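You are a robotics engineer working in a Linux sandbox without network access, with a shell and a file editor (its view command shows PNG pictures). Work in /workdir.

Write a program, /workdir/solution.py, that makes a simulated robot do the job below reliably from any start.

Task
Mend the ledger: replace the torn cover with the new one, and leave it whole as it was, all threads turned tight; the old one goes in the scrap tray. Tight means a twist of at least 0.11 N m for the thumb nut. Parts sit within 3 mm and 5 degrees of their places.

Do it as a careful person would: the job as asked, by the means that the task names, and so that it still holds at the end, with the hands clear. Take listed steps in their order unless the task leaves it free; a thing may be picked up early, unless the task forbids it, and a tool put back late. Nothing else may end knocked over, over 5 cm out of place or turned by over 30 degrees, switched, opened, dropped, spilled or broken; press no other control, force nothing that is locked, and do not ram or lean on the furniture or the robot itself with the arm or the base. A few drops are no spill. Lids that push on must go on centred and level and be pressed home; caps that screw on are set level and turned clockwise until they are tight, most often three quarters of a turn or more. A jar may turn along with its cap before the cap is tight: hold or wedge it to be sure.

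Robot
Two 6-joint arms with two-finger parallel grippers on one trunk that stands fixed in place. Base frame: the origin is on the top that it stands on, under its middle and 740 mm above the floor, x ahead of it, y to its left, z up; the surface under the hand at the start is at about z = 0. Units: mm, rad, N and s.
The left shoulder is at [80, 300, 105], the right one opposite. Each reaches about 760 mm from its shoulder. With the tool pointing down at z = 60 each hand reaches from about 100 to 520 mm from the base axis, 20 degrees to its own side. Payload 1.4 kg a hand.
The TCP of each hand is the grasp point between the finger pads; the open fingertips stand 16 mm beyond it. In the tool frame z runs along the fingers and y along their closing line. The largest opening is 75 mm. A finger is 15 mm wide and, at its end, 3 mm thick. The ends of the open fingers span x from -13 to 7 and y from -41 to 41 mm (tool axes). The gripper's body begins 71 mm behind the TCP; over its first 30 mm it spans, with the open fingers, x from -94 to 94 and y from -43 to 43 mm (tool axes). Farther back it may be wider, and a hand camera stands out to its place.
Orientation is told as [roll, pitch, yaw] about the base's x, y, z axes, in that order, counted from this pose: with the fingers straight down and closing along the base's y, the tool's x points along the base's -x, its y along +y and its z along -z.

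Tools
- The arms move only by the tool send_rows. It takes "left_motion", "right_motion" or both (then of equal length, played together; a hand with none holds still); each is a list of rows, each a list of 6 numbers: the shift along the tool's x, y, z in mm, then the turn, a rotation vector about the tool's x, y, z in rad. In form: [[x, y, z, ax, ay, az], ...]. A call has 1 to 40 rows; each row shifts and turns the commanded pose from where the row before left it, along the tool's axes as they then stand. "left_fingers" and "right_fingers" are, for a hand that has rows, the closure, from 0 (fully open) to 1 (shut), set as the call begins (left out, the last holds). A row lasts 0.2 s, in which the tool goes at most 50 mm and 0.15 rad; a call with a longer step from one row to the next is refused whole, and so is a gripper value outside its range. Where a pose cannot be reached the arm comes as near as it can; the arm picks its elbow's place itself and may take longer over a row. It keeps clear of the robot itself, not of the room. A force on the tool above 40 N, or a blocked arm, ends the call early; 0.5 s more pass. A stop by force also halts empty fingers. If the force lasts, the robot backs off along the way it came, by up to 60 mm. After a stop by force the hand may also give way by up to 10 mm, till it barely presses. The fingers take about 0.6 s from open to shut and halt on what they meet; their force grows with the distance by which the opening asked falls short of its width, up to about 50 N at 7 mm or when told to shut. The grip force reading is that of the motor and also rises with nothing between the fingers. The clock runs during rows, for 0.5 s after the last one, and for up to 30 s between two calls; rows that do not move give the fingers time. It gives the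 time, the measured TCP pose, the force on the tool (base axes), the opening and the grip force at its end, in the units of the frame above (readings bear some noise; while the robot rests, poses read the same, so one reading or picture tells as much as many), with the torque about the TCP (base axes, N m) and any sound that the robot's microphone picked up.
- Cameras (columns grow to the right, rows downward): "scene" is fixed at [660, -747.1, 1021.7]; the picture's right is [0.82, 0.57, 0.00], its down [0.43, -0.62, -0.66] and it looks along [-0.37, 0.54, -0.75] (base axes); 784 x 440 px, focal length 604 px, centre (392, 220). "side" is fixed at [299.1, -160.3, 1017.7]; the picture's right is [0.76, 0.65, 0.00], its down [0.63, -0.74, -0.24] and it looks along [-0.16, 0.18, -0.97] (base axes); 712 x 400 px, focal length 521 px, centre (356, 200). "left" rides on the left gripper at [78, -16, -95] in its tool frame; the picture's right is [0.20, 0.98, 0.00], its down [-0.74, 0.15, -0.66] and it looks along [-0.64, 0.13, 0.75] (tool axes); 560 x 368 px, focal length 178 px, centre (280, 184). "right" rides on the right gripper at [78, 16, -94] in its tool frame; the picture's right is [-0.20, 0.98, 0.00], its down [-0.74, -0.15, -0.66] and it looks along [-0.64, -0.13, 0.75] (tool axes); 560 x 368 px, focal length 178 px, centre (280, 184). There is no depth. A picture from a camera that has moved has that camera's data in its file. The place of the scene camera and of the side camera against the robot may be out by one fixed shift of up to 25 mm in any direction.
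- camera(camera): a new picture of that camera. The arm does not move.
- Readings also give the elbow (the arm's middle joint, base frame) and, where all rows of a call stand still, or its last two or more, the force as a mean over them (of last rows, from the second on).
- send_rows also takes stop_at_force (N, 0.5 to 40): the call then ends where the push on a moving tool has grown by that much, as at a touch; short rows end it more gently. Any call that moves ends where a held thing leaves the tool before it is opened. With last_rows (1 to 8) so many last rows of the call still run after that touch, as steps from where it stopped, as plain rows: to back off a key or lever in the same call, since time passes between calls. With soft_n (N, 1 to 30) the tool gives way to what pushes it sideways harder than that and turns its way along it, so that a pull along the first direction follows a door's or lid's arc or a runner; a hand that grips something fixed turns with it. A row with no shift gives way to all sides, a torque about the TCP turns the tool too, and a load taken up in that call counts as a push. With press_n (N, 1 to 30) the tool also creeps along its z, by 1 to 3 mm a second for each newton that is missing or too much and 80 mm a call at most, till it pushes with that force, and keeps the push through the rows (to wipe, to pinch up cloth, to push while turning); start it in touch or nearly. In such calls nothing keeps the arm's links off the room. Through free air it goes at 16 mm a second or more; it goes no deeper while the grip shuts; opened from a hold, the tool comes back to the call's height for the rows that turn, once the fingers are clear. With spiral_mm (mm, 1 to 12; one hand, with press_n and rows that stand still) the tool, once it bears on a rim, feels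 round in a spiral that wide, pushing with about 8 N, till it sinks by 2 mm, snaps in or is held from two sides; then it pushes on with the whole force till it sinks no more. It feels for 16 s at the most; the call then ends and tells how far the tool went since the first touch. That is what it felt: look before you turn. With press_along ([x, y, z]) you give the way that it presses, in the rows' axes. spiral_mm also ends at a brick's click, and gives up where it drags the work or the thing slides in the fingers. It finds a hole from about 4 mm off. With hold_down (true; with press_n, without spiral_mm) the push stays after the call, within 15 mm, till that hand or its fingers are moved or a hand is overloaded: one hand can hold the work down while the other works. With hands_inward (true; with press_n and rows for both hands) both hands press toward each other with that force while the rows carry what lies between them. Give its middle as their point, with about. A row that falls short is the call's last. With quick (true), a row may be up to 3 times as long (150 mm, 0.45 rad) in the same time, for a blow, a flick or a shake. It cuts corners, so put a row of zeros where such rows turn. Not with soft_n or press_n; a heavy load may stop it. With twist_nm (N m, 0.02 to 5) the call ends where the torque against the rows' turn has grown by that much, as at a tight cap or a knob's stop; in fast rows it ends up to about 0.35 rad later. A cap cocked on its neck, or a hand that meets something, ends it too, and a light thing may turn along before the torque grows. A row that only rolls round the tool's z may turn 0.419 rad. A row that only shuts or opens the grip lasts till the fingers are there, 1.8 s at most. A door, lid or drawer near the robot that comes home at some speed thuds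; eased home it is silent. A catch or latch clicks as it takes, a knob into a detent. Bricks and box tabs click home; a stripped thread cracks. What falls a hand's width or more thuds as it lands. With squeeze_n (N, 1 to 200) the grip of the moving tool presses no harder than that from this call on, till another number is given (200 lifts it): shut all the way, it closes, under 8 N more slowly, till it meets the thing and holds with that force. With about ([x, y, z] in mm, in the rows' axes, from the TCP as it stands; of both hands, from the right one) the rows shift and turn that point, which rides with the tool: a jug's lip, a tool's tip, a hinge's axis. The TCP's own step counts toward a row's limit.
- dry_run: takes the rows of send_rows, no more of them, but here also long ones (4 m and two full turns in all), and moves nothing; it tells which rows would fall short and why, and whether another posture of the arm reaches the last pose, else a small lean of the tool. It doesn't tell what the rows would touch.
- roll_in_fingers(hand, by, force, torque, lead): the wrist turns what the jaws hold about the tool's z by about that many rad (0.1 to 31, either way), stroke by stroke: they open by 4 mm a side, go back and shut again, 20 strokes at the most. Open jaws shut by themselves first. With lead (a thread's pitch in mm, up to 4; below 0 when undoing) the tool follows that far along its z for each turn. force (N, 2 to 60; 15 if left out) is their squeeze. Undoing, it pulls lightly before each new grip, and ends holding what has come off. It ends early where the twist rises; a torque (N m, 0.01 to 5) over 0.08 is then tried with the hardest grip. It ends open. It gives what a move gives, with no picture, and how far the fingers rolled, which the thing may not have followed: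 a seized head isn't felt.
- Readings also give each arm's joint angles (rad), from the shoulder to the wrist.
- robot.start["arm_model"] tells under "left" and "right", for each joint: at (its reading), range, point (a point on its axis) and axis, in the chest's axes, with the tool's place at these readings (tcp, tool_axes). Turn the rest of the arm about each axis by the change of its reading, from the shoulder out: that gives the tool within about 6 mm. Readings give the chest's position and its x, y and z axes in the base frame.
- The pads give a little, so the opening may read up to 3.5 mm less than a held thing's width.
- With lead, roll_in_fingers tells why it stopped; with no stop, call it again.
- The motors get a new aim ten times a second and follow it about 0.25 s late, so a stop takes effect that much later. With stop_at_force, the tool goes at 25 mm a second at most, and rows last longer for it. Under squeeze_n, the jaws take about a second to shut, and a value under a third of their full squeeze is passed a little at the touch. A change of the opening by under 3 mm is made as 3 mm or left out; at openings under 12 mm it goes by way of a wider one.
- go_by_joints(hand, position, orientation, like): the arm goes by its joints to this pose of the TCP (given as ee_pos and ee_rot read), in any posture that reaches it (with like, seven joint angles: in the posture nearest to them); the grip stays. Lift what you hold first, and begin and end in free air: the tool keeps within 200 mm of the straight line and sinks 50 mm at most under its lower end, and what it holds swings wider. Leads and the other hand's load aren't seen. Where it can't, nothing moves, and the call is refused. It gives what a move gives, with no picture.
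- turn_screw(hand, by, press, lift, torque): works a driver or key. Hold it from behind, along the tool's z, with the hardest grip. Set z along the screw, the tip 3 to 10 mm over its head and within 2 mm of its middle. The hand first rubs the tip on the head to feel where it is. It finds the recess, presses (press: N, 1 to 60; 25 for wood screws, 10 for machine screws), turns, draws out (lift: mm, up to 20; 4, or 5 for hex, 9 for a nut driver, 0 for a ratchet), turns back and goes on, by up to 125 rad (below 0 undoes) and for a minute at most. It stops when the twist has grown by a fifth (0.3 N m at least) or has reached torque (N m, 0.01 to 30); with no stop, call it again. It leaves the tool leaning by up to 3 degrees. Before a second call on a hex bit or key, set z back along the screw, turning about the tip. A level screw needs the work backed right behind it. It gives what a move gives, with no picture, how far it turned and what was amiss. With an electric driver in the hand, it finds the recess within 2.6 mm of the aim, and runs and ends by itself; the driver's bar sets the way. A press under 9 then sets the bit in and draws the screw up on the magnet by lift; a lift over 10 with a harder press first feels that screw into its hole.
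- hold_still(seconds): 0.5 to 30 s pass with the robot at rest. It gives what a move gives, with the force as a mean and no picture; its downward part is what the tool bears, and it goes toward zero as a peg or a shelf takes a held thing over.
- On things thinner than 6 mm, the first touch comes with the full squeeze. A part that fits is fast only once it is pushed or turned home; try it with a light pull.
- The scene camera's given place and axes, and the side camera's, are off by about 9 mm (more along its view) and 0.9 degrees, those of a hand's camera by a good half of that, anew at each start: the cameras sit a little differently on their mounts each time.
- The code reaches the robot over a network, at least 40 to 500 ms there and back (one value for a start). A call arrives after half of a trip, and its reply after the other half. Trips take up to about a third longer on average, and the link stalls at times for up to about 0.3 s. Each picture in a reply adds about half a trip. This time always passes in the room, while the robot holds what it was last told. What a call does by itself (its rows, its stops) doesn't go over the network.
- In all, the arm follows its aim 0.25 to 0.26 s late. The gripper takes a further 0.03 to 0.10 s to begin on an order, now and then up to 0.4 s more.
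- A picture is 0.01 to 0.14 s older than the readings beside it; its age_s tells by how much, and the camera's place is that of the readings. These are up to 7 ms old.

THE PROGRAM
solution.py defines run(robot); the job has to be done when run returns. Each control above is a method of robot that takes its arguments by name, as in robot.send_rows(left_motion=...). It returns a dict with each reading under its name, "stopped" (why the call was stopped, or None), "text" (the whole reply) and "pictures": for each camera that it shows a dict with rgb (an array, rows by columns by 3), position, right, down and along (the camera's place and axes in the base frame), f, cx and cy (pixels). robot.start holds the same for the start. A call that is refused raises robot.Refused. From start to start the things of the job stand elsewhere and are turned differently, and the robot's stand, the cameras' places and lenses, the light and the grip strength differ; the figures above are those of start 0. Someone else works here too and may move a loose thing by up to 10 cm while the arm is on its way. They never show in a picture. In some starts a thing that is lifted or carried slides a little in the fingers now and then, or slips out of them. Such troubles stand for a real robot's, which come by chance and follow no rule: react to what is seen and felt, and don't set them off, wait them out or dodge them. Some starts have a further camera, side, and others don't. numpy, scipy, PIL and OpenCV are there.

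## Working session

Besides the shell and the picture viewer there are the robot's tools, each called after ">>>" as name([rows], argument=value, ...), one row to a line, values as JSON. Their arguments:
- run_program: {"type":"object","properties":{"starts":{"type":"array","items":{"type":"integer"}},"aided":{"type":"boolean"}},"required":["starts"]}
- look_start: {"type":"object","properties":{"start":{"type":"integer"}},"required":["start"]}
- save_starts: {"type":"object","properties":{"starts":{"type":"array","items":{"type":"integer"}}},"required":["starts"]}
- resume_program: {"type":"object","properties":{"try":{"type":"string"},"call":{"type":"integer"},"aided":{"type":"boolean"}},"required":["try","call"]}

Start 0 reads:
time: 0.0
left_ee_pos: [395.4, 297.0, 121.9]
left_ee_rot: [-0.002, 0.017, 0.002]
left_contact_force: [-0.2, -0.3, -0.5]
left_moment: [0.0, 0.03, 0.01]
left_gripper_width: 75.0
left_grasp_force: 0.0
left_joint angles: [0.007, 0.438, 0.0, 1.304, 1.417, 1.569, 0.009]
left_elbow: [191.9, 299.1, 344.4]
right_ee_pos: [395.1, -296.6, 123.6]
right_ee_rot: [0.004, 0.028, 0.0]
right_contact_force: [0.7, 0.6, -0.2]
right_moment: [0.02, 0.0, -0.01]
right_gripper_width: 75.0
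right_grasp_force: 0.2
right_joint angles: [0.007, 0.449, 0.0, 1.285, 1.436, 1.567, 0.007]
right_elbow: [194.1, -299.0, 343.0]
chest position: [-0.1, -0.0, 105.1]
chest axes: [[1.0, 0.0, 0.0], [0.0, 1.0, 0.0], [0.0, 0.0, 1.0]]
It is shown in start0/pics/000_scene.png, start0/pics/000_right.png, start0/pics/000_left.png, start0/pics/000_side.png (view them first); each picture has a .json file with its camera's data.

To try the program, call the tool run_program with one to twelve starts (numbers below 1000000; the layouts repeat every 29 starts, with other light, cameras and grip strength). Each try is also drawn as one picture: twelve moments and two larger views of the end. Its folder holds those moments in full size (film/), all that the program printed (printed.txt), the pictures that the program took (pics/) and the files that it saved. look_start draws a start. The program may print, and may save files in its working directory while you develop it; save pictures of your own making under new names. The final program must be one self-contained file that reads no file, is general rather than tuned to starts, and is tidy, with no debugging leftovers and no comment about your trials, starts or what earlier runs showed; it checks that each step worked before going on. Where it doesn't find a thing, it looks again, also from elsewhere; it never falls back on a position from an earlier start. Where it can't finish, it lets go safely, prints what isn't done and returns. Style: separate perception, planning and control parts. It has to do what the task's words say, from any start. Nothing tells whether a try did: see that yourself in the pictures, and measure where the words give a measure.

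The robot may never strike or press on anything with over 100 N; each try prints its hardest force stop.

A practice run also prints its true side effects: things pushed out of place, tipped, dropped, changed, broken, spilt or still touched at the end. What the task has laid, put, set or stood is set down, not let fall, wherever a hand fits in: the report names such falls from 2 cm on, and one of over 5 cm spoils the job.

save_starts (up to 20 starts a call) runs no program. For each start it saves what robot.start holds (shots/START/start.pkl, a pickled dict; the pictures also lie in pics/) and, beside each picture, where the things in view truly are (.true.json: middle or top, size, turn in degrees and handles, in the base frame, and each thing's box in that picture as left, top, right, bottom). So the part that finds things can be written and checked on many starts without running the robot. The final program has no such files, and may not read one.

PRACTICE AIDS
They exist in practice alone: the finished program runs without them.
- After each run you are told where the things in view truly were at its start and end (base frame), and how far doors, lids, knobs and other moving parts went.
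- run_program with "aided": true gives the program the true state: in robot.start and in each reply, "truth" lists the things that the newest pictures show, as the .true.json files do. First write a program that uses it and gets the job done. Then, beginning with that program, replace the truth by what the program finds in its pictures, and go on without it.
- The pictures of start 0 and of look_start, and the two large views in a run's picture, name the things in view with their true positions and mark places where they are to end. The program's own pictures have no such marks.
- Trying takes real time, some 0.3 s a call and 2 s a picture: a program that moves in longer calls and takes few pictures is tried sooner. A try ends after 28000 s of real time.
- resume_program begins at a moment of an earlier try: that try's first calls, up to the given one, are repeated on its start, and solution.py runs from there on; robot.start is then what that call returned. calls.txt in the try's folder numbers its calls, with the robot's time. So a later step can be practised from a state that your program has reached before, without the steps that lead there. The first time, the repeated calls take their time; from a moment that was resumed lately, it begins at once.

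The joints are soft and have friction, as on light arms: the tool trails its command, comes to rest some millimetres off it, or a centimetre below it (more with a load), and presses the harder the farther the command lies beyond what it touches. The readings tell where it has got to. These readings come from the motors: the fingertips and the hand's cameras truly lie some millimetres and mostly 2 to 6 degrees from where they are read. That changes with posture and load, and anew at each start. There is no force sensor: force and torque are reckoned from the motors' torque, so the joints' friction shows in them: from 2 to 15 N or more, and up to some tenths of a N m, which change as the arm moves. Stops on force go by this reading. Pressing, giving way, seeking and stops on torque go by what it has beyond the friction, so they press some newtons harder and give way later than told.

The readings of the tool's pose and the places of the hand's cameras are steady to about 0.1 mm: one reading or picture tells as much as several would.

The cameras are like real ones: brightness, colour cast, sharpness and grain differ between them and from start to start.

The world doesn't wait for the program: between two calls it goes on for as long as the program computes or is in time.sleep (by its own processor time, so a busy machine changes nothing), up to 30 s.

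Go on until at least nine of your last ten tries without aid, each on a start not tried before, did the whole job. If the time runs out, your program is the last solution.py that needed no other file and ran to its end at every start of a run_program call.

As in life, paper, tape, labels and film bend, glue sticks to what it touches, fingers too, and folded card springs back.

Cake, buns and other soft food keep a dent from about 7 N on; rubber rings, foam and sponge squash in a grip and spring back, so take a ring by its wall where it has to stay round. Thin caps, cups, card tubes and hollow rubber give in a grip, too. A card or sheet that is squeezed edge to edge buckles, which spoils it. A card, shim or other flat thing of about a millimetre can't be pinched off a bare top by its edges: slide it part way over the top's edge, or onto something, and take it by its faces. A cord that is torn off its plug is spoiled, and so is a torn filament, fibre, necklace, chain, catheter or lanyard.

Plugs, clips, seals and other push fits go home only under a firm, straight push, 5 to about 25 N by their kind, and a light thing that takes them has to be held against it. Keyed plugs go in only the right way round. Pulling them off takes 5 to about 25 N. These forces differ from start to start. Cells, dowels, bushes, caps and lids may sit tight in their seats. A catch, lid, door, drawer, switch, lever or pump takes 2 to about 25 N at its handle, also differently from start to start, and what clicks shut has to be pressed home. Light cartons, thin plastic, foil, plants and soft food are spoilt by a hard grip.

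```bash
cd /workdir; ls -laR . | head -50; for f in start0/pics/*.json; do echo $f; cat $f; echo; done; nproc; free -g; python3 -V; pip list 2>/dev/null
```

```text
.:
total 16
drwxr-xr-x  4 agent agent 4096 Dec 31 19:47 .
drwxr-xr-x 22 root  root  4096 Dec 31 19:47 ..
drwxr-xr-x  2 agent agent 4096 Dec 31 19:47 pics
drwxr-xr-x  3 agent agent 4096 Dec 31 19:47 start0

./pics:
total 8
drwxr-xr-x 2 agent agent 4096 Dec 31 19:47 .
drwxr-xr-x 4 agent agent 4096 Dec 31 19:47 ..

./start0:
total 12
drwxr-xr-x 3 agent agent 4096 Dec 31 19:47 .
drwxr-xr-x 4 agent agent 4096 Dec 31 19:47 ..
drwxr-xr-x 2 agent agent 4096 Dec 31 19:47 pics

./start0/pics:
total 1604
drwxr-xr-x 2 agent agent   4096 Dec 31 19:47 .
drwxr-xr-x 3 agent agent   4096 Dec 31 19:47 ..
-rw-r--r-- 1 agent agent    194 Jan  1  1970 000_left.json
-rw-r--r-- 1 agent agent 279083 Jan  1  1970 000_left.png
-rw-r--r-- 1 agent agent    197 Jan  1  1970 000_right.json
-rw-r--r-- 1 agent agent 332146 Jan  1  1970 000_right.png
-rw-r--r-- 1 agent agent    195 Jan  1  1970 000_scene.json
-rw-r--r-- 1 agent agent 586170 Jan  1  1970 000_scene.png
-rw-r--r-- 1 agent agent    194 Jan  1  1970 000_side.json
-rw-r--r-- 1 agent agent 406978 Jan  1  1970 000_side.png
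start0/pics/000_left.json
{"position": [319.7, 280.5, 218.6], "right": [-0.2054, 0.9787, 0.0021], "down": [0.7493, 0.1558, 0.6437], "along": [0.6296, 0.1338, -0.7653], "f": 177.6, "cx": 280.0, "cy": 184.0, "age_s": 0.05}
start0/pics/000_right.json
{"position": [319.4, -280.1, 220.7], "right": [0.2019, 0.9794, -0.002], "down": [0.7569, -0.1548, 0.6349], "along": [0.6215, -0.1296, -0.7726], "f": 177.6, "cx": 280.0, "cy": 184.0, "age_s": 0.048}
start0/pics/000_scene.json
{"position": [660.0, -747.1, 1021.7], "right": [0.824, 0.5666, 0.0], "down": [0.4274, -0.6216, -0.6564], "along": [-0.3719, 0.5409, -0.7544], "f": 604.4, "cx": 392.0, "cy": 220.0, "age_s": 0.058}
start0/pics/000_side.json
{"position": [299.1, -160.3, 1017.7], "right": [0.759, 0.6511, 0.0], "down": [0.6323, -0.737, -0.2388], "along": [-0.1555, 0.1812, -0.9711], "f": 520.9, "cx": 356.0, "cy": 200.0, "age_s": 0.075}
2
               total        used        free      shared  buff/cache   available
Mem:               3           0           3           0           0           3
Swap:              0           0           0
Python 3.13.15
```

View /workdir/start0/pics/000_scene.png

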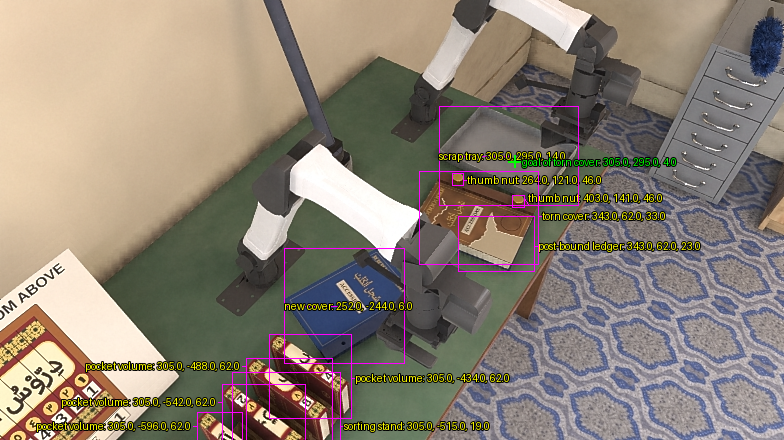

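View /workdir/start0/pics/000_side.png

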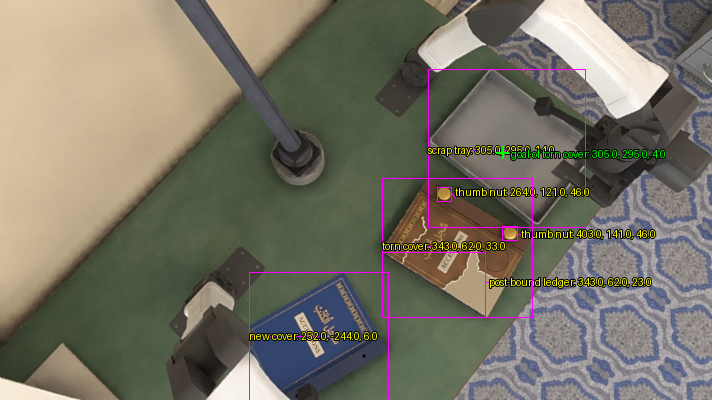

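View /workdir/start0/pics/000_left.png

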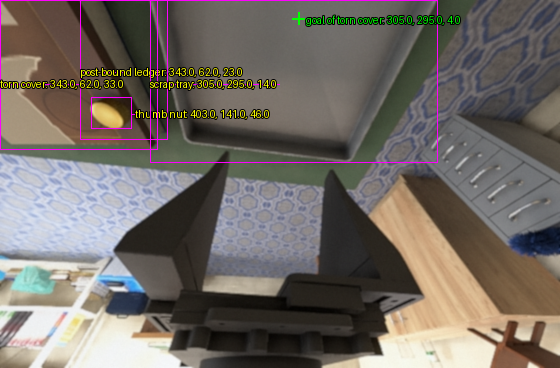

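View /workdir/start0/pics/000_right.png

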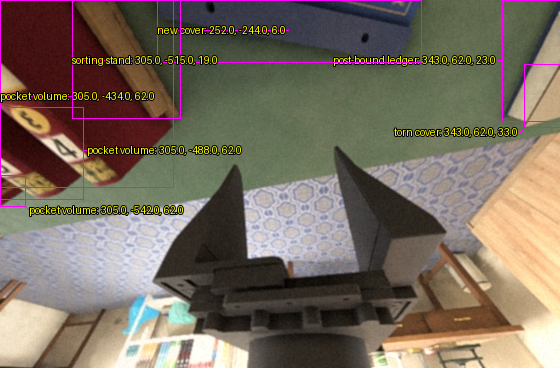

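>>> save_starts(starts=[0,1,2,3,4,5,6,7,8,9,10,11,12,13,14,15,16,17,18,19])

```text
shots/0: start.pkl, pics/000_scene.true.json, pics/000_right.true.json, pics/000_left.true.json, pics/000_side.true.json
shots/1: start.pkl, pics/000_scene.true.json, pics/000_right.true.json, pics/000_left.true.json, pics/000_side.true.json
shots/2: start.pkl, pics/000_scene.true.json, pics/000_right.true.json, pics/000_left.true.json, pics/000_side.true.json
shots/3: start.pkl, pics/000_scene.true.json, pics/000_right.true.json, pics/000_left.true.json, pics/000_side.true.json
shots/4: start.pkl, pics/000_scene.true.json, pics/000_right.true.json, pics/000_left.true.json, pics/000_side.true.json
shots/5: start.pkl, pics/000_scene.true.json, pics/000_right.true.json, pics/000_left.true.json, pics/000_side.true.json
shots/6: start.pkl, pics/000_scene.true.json, pics/000_right.true.json, pics/000_left.true.json, pics/000_side.true.json
shots/7: start.pkl, pics/000_scene.true.json, pics/000_right.true.json, pics/000_left.true.json, pics/000_side.true.json
shots/8: start.pkl, pics/000_scene.true.json, pics/000_right.true.json, pics/000_left.true.json, pics/000_side.true.json
shots/9: start.pkl, pics/000_scene.true.json, pics/000_right.true.json, pics/000_left.true.json, pics/000_side.true.json
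shots/10: start.pkl, pics/000_scene.true.json, pics/000_right.true.json, pics/000_left.true.json, pics/000_side.true.json
shots/11: start.pkl, pics/000_scene.true.json, pics/000_right.true.json, pics/000_left.true.json, pics/000_side.true.json
shots/12: start.pkl, pics/000_scene.true.json, pics/000_right.true.json, pics/000_left.true.json, pics/000_side.true.json
shots/13: start.pkl, pics/000_scene.true.json, pics/000_right.true.json, pics/000_left.true.json, pics/000_side.true.json
shots/14: start.pkl, pics/000_scene.true.json, pics/000_right.true.json, pics/000_left.true.json, pics/000_side.true.json
shots/15: start.pkl, pics/000_scene.true.json, pics/000_right.true.json, pics/000_left.true.json, pics/000_side.true.json
shots/16: start.pkl, pics/000_scene.true.json, pics/000_right.true.json, pics/000_left.true.json, pics/000_side.true.json
shots/17: start.pkl, pics/000_scene.true.json, pics/000_right.true.json, pics/000_left.true.json, pics/000_side.true.json
shots/18: start.pkl, pics/000_scene.true.json, pics/000_right.true.json, pics/000_left.true.json, pics/000_side.true.json
shots/19: start.pkl, pics/000_scene.true.json, pics/000_right.true.json, pics/000_left.true.json, pics/000_side.true.json
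```

```bash
cd /workdir; ls; ls shots/0 shots/0/*; python3 -c "
import numpy, scipy, PIL, cv2
print(numpy.__version__, scipy.__version__, PIL.__version__, cv2.__version__)
try:
    import matplotlib; print(matplotlib.__version__)
except Exception as e: print(e)
"
```

```text
pics
shots
start0
shots/0/start.pkl

shots/0:
pics
start.pkl

shots/0/pics:
000_left.json
000_left.png
000_left.true.json
000_right.json
000_right.png
000_right.true.json
000_scene.json
000_scene.png
000_scene.true.json
000_side.json
000_side.png
000_side.true.json
2.3.5 1.16.1 12.3.0 4.12.0
No module named 'matplotlib'
```

```bash
cd /workdir; for f in shots/0/pics/*.true.json; do echo $f; cat $f; echo; done; python3 -c "
import pickle, numpy as np
d=pickle.load(open('shots/0/start.pkl','rb'))
for k,v in d.items():
    if k=='pictures':
        for c,p in v.items(): print(c,{a:(b.shape if a=='rgb' else b) for a,b in p.items()})
    else: print(k,repr(v))
"
```

```text
shots/0/pics/000_left.true.json
{"time_s": 0.0, "things": [{"name": "post-bound ledger", "centre": [343.0, 62.0, 23.0], "size": [165.0, 225.0, 46.0], "yaw": 98.0, "tilt": 0, "foot_top_z": [0.0, 46.0], "box": [80, 0, 167, 139]}, {"name": "new cover", "centre": [252.0, -244.0, 6.0], "size": [165.0, 225.0, 12.0], "yaw": -20.0, "tilt": 0, "foot_top_z": [0.0, 12.0]}, {"name": "thumb nut", "centre": [403.0, 141.0, 46.0], "size": [24.0, 24.0, 14.0], "yaw": 98.0, "tilt": 0, "foot_top_z": [39.0, 52.0], "box": [91, 97, 131, 128]}, {"name": "thumb nut", "centre": [264.0, 121.0, 46.0], "size": [24.0, 24.0, 14.0], "yaw": 98.0, "tilt": 0, "foot_top_z": [39.0, 52.0]}, {"name": "torn cover", "centre": [343.0, 62.0, 33.0], "size": [165.0, 225.0, 12.0], "yaw": 98.0, "tilt": 0, "foot_top_z": [27.0, 39.0], "box": [0, 0, 157, 149]}, {"name": "scrap", "top":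 [305.0, 295.0, 4.0], "size": [199.0, 259.0], "yaw": 90.0}, {"name": "scrap tray", "centre": [305.0, 295.0, 14.0], "size": [205.0, 265.0, 28.0], "yaw": 90.0, "tilt": 0, "foot_top_z": [0.0, 28.0], "box": [150, 0, 437, 162]}, {"name": "pocket volume", "centre": [305.0, -434.0, 62.0], "size": [22.0, 150.0, 103.0], "yaw": 90.0, "tilt": 0, "foot_top_z": [10.0, 113.0]}, {"name": "pocket volume", "centre": [305.0, -488.0, 62.0], "size": [23.0, 150.0, 103.0], "yaw": 90.0, "tilt": 0, "foot_top_z": [10.0, 113.0]}, {"name": "sorting stand", "centre": [305.0, -515.0, 19.0], "size": [205.0, 130.0, 38.0], "yaw": 90.0, "tilt": 0, "foot_top_z": [0.0, 38.0]}, {"name": "pocket volume", "centre": [305.0, -542.0, 62.0], "size": [20.0, 150.0, 103.0], "yaw": -90.0, "tilt": 0, "foot_top_z": [10.0, 113.0]}, {"name": "pocket volume", "centre": [305.0, -596.0, 62.0], "size": [19.0, 150.0, 103.0], "yaw": 90.0, "tilt": 0, "foot_top_z": [10.0, 113.0]}]}
shots/0/pics/000_right.true.json
{"time_s": 0.0, "things": [{"name": "post-bound ledger", "centre": [343.0, 62.0, 23.0], "size": [165.0, 225.0, 46.0], "yaw": 98.0, "tilt": 0, "foot_top_z": [0.0, 46.0], "box": [502, 0, 560, 121]}, {"name": "new cover", "centre": [252.0, -244.0, 6.0], "size": [165.0, 225.0, 12.0], "yaw": -20.0, "tilt": 0, "foot_top_z": [0.0, 12.0], "box": [157, 0, 421, 62]}, {"name": "thumb nut", "centre": [403.0, 141.0, 46.0], "size": [24.0, 24.0, 14.0], "yaw": 98.0, "tilt": 0, "foot_top_z": [39.0, 52.0]}, {"name": "thumb nut", "centre": [264.0, 121.0, 46.0], "size": [24.0, 24.0, 14.0], "yaw": 98.0, "tilt": 0, "foot_top_z": [39.0, 52.0]}, {"name": "torn cover", "centre": [343.0, 62.0, 33.0], "size": [165.0, 225.0, 12.0], "yaw": 98.0, "tilt": 0, "foot_top_z": [27.0, 39.0], "box": [524, 64, 560, 127]}, {"name": "scrap", "top": [305.0, 295.0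, 4.0], "size": [199.0, 259.0], "yaw": 90.0}, {"name": "scrap tray", "centre": [305.0, 295.0, 14.0], "size": [205.0, 265.0, 28.0], "yaw": 90.0, "tilt": 0, "foot_top_z": [0.0, 28.0]}, {"name": "pocket volume", "centre": [305.0, -434.0, 62.0], "size": [22.0, 150.0, 103.0], "yaw": 90.0, "tilt": 0, "foot_top_z": [10.0, 113.0], "box": [0, 0, 173, 187]}, {"name": "pocket volume", "centre": [305.0, -488.0, 62.0], "size": [23.0, 150.0, 103.0], "yaw": 90.0, "tilt": 0, "foot_top_z": [10.0, 113.0], "box": [0, 107, 83, 199]}, {"name": "sorting stand", "centre": [305.0, -515.0, 19.0], "size": [205.0, 130.0, 38.0], "yaw": 90.0, "tilt": 0, "foot_top_z": [0.0, 38.0], "box": [72, 0, 180, 118]}, {"name": "pocket volume", "centre": [305.0, -542.0, 62.0], "size": [20.0, 150.0, 103.0], "yaw": -90.0, "tilt": 0, "foot_top_z": [10.0, 113.0], "box": [0, 175, 25, 206]}, {"name": "pocket volume", "centre": [305.0, -596.0, 62.0], "size": [19.0, 150.0, 103.0], "yaw": 90.0, "tilt": 0, "foot_top_z": [10.0, 113.0]}]}
shots/0/pics/000_scene.true.json
{"time_s": 0.0, "things": [{"name": "post-bound ledger", "centre": [343.0, 62.0, 23.0], "size": [165.0, 225.0, 46.0], "yaw": 98.0, "tilt": 0, "foot_top_z": [0.0, 46.0], "box": [458, 216, 534, 271]}, {"name": "new cover", "centre": [252.0, -244.0, 6.0], "size": [165.0, 225.0, 12.0], "yaw": -20.0, "tilt": 0, "foot_top_z": [0.0, 12.0], "box": [284, 248, 404, 363]}, {"name": "thumb nut", "centre": [403.0, 141.0, 46.0], "size": [24.0, 24.0, 14.0], "yaw": 98.0, "tilt": 0, "foot_top_z": [39.0, 52.0], "box": [512, 195, 524, 207]}, {"name": "thumb nut", "centre": [264.0, 121.0, 46.0], "size": [24.0, 24.0, 14.0], "yaw": 98.0, "tilt": 0, "foot_top_z": [39.0, 52.0], "box": [452, 173, 463, 185]}, {"name": "torn cover", "centre": [343.0, 62.0, 33.0], "size": [165.0, 225.0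, 12.0], "yaw": 98.0, "tilt": 0, "foot_top_z": [27.0, 39.0], "box": [419, 171, 538, 264]}, {"name": "scrap", "top": [305.0, 295.0, 4.0], "size": [199.0, 259.0], "yaw": 90.0}, {"name": "scrap tray", "centre": [305.0, 295.0, 14.0], "size": [205.0, 265.0, 28.0], "yaw": 90.0, "tilt": 0, "foot_top_z": [0.0, 28.0], "box": [439, 106, 578, 205]}, {"name": "pocket volume", "centre": [305.0, -434.0, 62.0], "size": [22.0, 150.0, 103.0], "yaw": 90.0, "tilt": 0, "foot_top_z": [10.0, 113.0], "box": [269, 334, 351, 418]}, {"name": "pocket volume", "centre": [305.0, -488.0, 62.0], "size": [23.0, 150.0, 103.0], "yaw": 90.0, "tilt": 0, "foot_top_z": [10.0, 113.0], "box": [246, 358, 332, 440]}, {"name": "sorting stand", "centre": [305.0, -515.0, 19.0], "size": [205.0, 130.0, 38.0], "yaw": 90.0, "tilt": 0, "foot_top_z": [0.0, 38.0], "box": [232, 372, 340, 440]}, {"name": "pocket volume", "centre": [305.0, -542.0, 62.0], "size": [20.0, 150.0, 103.0], "yaw": -90.0, "tilt": 0, "foot_top_z": [10.0, 113.0], "box": [222, 384, 305, 440]}, {"name": "pocket volume", "centre": [305.0, -596.0, 62.0], "size": [19.0, 150.0, 103.0], "yaw": 90.0, "tilt": 0, "foot_top_z": [10.0, 113.0], "box": [197, 412, 242, 440]}]}
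shots/0/pics/000_side.true.json
{"time_s": 0.0, "things": [{"name": "post-bound ledger", "centre": [343.0, 62.0, 23.0], "size": [165.0, 225.0, 46.0], "yaw": 98.0, "tilt": 0, "foot_top_z": [0.0, 46.0], "box": [382, 252, 485, 317]}, {"name": "new cover", "centre": [252.0, -244.0, 6.0], "size": [165.0, 225.0, 12.0], "yaw": -20.0, "tilt": 0, "foot_top_z": [0.0, 12.0], "box": [249, 272, 388, 400]}, {"name": "thumb nut", "centre": [403.0, 141.0, 46.0], "size": [24.0, 24.0, 14.0], "yaw": 98.0, "tilt": 0, "foot_top_z": [39.0, 52.0], "box": [502, 226, 517, 240]}, {"name": "thumb nut", "centre": [264.0, 121.0, 46.0], "size": [24.0, 24.0, 14.0], "yaw": 98.0, "tilt": 0, "foot_top_z": [39.0, 52.0], "box": [437, 187, 451, 201]}, {"name": "torn cover", "centre": [343.0, 62.0, 33.0], "size": [165.0, 225.0, 12.0], "yaw": 98.0, "tilt": 0, "foot_top_z": [27.0, 39.0], "box": [382, 178, 532, 317]}, {"name": "scrap", "top": [305.0, 295.0, 4.0], "size": [199.0, 259.0], "yaw": 90.0}, {"name": "scrap tray", "centre": [305.0, 295.0, 14.0], "size": [205.0, 265.0, 28.0], "yaw": 90.0, "tilt": 0, "foot_top_z": [0.0, 28.0], "box": [428, 69, 585, 227]}, {"name": "pocket volume", "centre": [305.0, -434.0, 62.0], "size": [22.0, 150.0, 103.0], "yaw": 90.0, "tilt": 0, "foot_top_z": [10.0, 113.0]}, {"name": "pocket volume", "centre": [305.0, -488.0, 62.0], "size": [23.0, 150.0, 103.0], "yaw": 90.0, "tilt": 0, "foot_top_z": [10.0, 113.0]}, {"name": "sorting stand", "centre": [305.0, -515.0, 19.0], "size": [205.0, 130.0, 38.0], "yaw": 90.0, "tilt": 0, "foot_top_z": [0.0, 38.0]}, {"name": "pocket volume", "centre": [305.0, -542.0, 62.0], "size": [20.0, 150.0, 103.0], "yaw": -90.0, "tilt": 0, "foot_top_z": [10.0, 113.0]}, {"name": "pocket volume", "centre": [305.0, -596.0, 62.0], "size": [19.0, 150.0, 103.0], "yaw":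 90.0, "tilt": 0, "foot_top_z": [10.0, 113.0]}]}
stopped None
text 'time: 0.0\nleft_ee_pos: [395.4, 297.0, 121.9]\nleft_ee_rot: [-0.002, 0.017, 0.002]\nleft_contact_force: [-0.2, -0.3, -0.5]\nleft_moment: [0.0, 0.03, 0.01]\nleft_gripper_width: 75.0\nleft_grasp_force: 0.0\nleft_joint angles: [0.007, 0.438, 0.0, 1.304, 1.417, 1.569, 0.009]\nleft_elbow: [191.9, 299.1, 344.4]\nright_ee_pos: [395.1, -296.6, 123.6]\nright_ee_rot: [0.004, 0.028, 0.0]\nright_contact_force: [0.7, 0.6, -0.2]\nright_moment: [0.02, 0.0, -0.01]\nright_gripper_width: 75.0\nright_grasp_force: 0.2\nright_joint angles: [0.007, 0.449, 0.0, 1.285, 1.436, 1.567, 0.007]\nright_elbow: [194.1, -299.0, 343.0]\nchest position: [-0.1, -0.0, 105.1]\nchest axes: [[1.0, 0.0, 0.0], [0.0, 1.0, 0.0], [0.0, 0.0, 1.0]]'
time 0.0
left_ee_pos [395.4, 297.0, 121.9]
left_ee_rot [-0.002, 0.017, 0.002]
left_contact_force [-0.2, -0.3, -0.5]
left_moment [0.0, 0.03, 0.01]
left_gripper_width 75.0
left_grasp_force 0.0
left_joint angles [0.007, 0.438, 0.0, 1.304, 1.417, 1.569, 0.009]
left_elbow [191.9, 299.1, 344.4]
right_ee_pos [395.1, -296.6, 123.6]
right_ee_rot [0.004, 0.028, 0.0]
right_contact_force [0.7, 0.6, -0.2]
right_moment [0.02, 0.0, -0.01]
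right_gripper_width 75.0
right_grasp_force 0.2
right_joint angles [0.007, 0.449, 0.0, 1.285, 1.436, 1.567, 0.007]
right_elbow [194.1, -299.0, 343.0]
chest position [-0.1, -0.0, 105.1]
chest axes [[1.0, 0.0, 0.0], [0.0, 1.0, 0.0], [0.0, 0.0, 1.0]]
scene {'position': array([ 660. , -747.1, 1021.7]), 'right': array([0.824 , 0.5666, 0.    ]), 'down': array([ 0.4274, -0.6216, -0.6564]), 'along': array([-0.3719,  0.5409, -0.7544]), 'f': 604.4, 'cx': 392.0, 'cy': 220.0, 'age_s': 0.058, 'rgb': (440, 784, 3)}
right {'position': array([ 319.4, -280.1,  220.7]), 'right': array([ 0.2019,  0.9794, -0.002 ]), 'down': array([ 0.7569, -0.1548,  0.6349]), 'along': array([ 0.6215, -0.1296, -0.7726]), 'f': 177.6, 'cx': 280.0, 'cy': 184.0, 'age_s': 0.048, 'rgb': (368, 560, 3)}
left {'position': array([319.7, 280.5, 218.6]), 'right': array([-0.2054,  0.9787,  0.0021]), 'down': array([0.7493, 0.1558, 0.6437]), 'along': array([ 0.6296,  0.1338, -0.7653]), 'f': 177.6, 'cx': 280.0, 'cy': 184.0, 'age_s': 0.05, 'rgb': (368, 560, 3)}
side {'position': array([ 299.1, -160.3, 1017.7]), 'right': array([0.759 , 0.6511, 0.    ]), 'down': array([ 0.6323, -0.737 , -0.2388]), 'along': array([-0.1555,  0.1812, -0.9711]), 'f': 520.9, 'cx': 356.0, 'cy': 200.0, 'age_s': 0.075, 'rgb': (400, 712, 3)}
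arm_model {'left': {'at': [0.00646, 0.43825, 0.00017, 1.30446, 1.41686, 1.56853, 0.0082], 'range': [[-2.58309, 3.01942], [-1.53589, 2.05949], [0.0, 0.0], [0.03491, 3.05433], [-1.53589, 1.53589], [0.03491, 3.10669], [-2.05949, 2.05949]], 'point': [[60.0, 300.0, -40.9], [80.0, 299.8, 0.0], [80.0, 299.8, 0.0], [192.0, 299.1, 239.1], [443.7, 297.5, 256.3], [481.8, 297.2, 181.6], [441.7, 297.4, 147.0]], 'axis': [[0.0, 0.0, -1.0], [0.0065, 1.0, 0.0], [0.0, 0.0, 0.0], [0.0065, 1.0, 0.0], [0.0065, 1.0, 0.0], [0.9998, -0.0065, -0.018], [0.018, 0.0021, 0.9998]], 'slides': [False, False, False, False, False, False, False], 'tcp': [395.3, 297.1, 16.8], 'tool_axes': [[-0.9998, -0.0017, 0.018], [-0.0017, 1.0, -0.002], [-0.018, -0.0021, -0.9998]]}, 'right': {'at': [0.0075, 0.44803, 0.0, 1.28509, 1.4371, 1.56765, 0.00733], 'range': [[-2.58309, 3.01942], [-1.53589, 2.05949], [0.0, 0.0], [0.03491, 3.05433], [-1.53589, 1.53589], [0.03491, 3.10669], [-2.05949, 2.05949]], 'point': [[60.0, -300.0, -40.9], [80.0, -299.8, 0.0], [80.0, -299.8, 0.0], [194.4, -299.0, 238.0], [445.8, -297.1, 257.6], [483.2, -296.8, 182.5], [442.7, -297.0, 148.3]], 'axis': [[0.0, 0.0, 1.0], [-0.0074, 1.0, 0.0], [0.0, 0.0, 0.0], [-0.0074, 1.0, 0.0], [-0.0074, 1.0, 0.0], [-0.9996, -0.0074, 0.0287], [-0.0287, 0.0029, -0.9996]], 'slides': [False, False, False, False, False, False, False], 'tcp': [394.9, -296.7, 18.7], 'tool_axes': [[-0.9996, -0.0001, 0.0287], [0.0, 1.0, 0.0029], [-0.0287, 0.0029, -0.9996]]}}
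```

>>> save_starts(starts=[20,21,22,23,24,25,26,27,28,29,30,31,32,33,34,35,36,37,38,39])

```text
shots/20: start.pkl, pics/000_scene.true.json, pics/000_right.true.json, pics/000_left.true.json, pics/000_side.true.json
shots/21: start.pkl, pics/000_scene.true.json, pics/000_right.true.json, pics/000_left.true.json, pics/000_side.true.json
shots/22: start.pkl, pics/000_scene.true.json, pics/000_right.true.json, pics/000_left.true.json, pics/000_side.true.json
shots/23: start.pkl, pics/000_scene.true.json, pics/000_right.true.json, pics/000_left.true.json, pics/000_side.true.json
shots/24: start.pkl, pics/000_scene.true.json, pics/000_right.true.json, pics/000_left.true.json, pics/000_side.true.json
shots/25: start.pkl, pics/000_scene.true.json, pics/000_right.true.json, pics/000_left.true.json, pics/000_side.true.json
shots/26: start.pkl, pics/000_scene.true.json, pics/000_right.true.json, pics/000_left.true.json, pics/000_side.true.json
shots/27: start.pkl, pics/000_scene.true.json, pics/000_right.true.json, pics/000_left.true.json, pics/000_side.true.json
shots/28: start.pkl, pics/000_scene.true.json, pics/000_right.true.json, pics/000_left.true.json, pics/000_side.true.json
shots/29: start.pkl, pics/000_scene.true.json, pics/000_right.true.json, pics/000_left.true.json, pics/000_side.true.json
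shots/30: start.pkl, pics/000_scene.true.json, pics/000_right.true.json, pics/000_left.true.json, pics/000_side.true.json
shots/31: start.pkl, pics/000_scene.true.json, pics/000_right.true.json, pics/000_left.true.json, pics/000_side.true.json
shots/32: start.pkl, pics/000_scene.true.json, pics/000_right.true.json, pics/000_left.true.json, pics/000_side.true.json
shots/33: start.pkl, pics/000_scene.true.json, pics/000_right.true.json, pics/000_left.true.json, pics/000_side.true.json
shots/34: start.pkl, pics/000_scene.true.json, pics/000_right.true.json, pics/000_left.true.json, pics/000_side.true.json
shots/35: start.pkl, pics/000_scene.true.json, pics/000_right.true.json, pics/000_left.true.json, pics/000_side.true.json
shots/36: start.pkl, pics/000_scene.true.json, pics/000_right.true.json, pics/000_left.true.json, pics/000_side.true.json
shots/37: start.pkl, pics/000_scene.true.json, pics/000_right.true.json, pics/000_left.true.json, pics/000_side.true.json
shots/38: start.pkl, pics/000_scene.true.json, pics/000_right.true.json, pics/000_left.true.json, pics/000_side.true.json
shots/39: start.pkl, pics/000_scene.true.json, pics/000_right.true.json, pics/000_left.true.json, pics/000_side.true.json
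```

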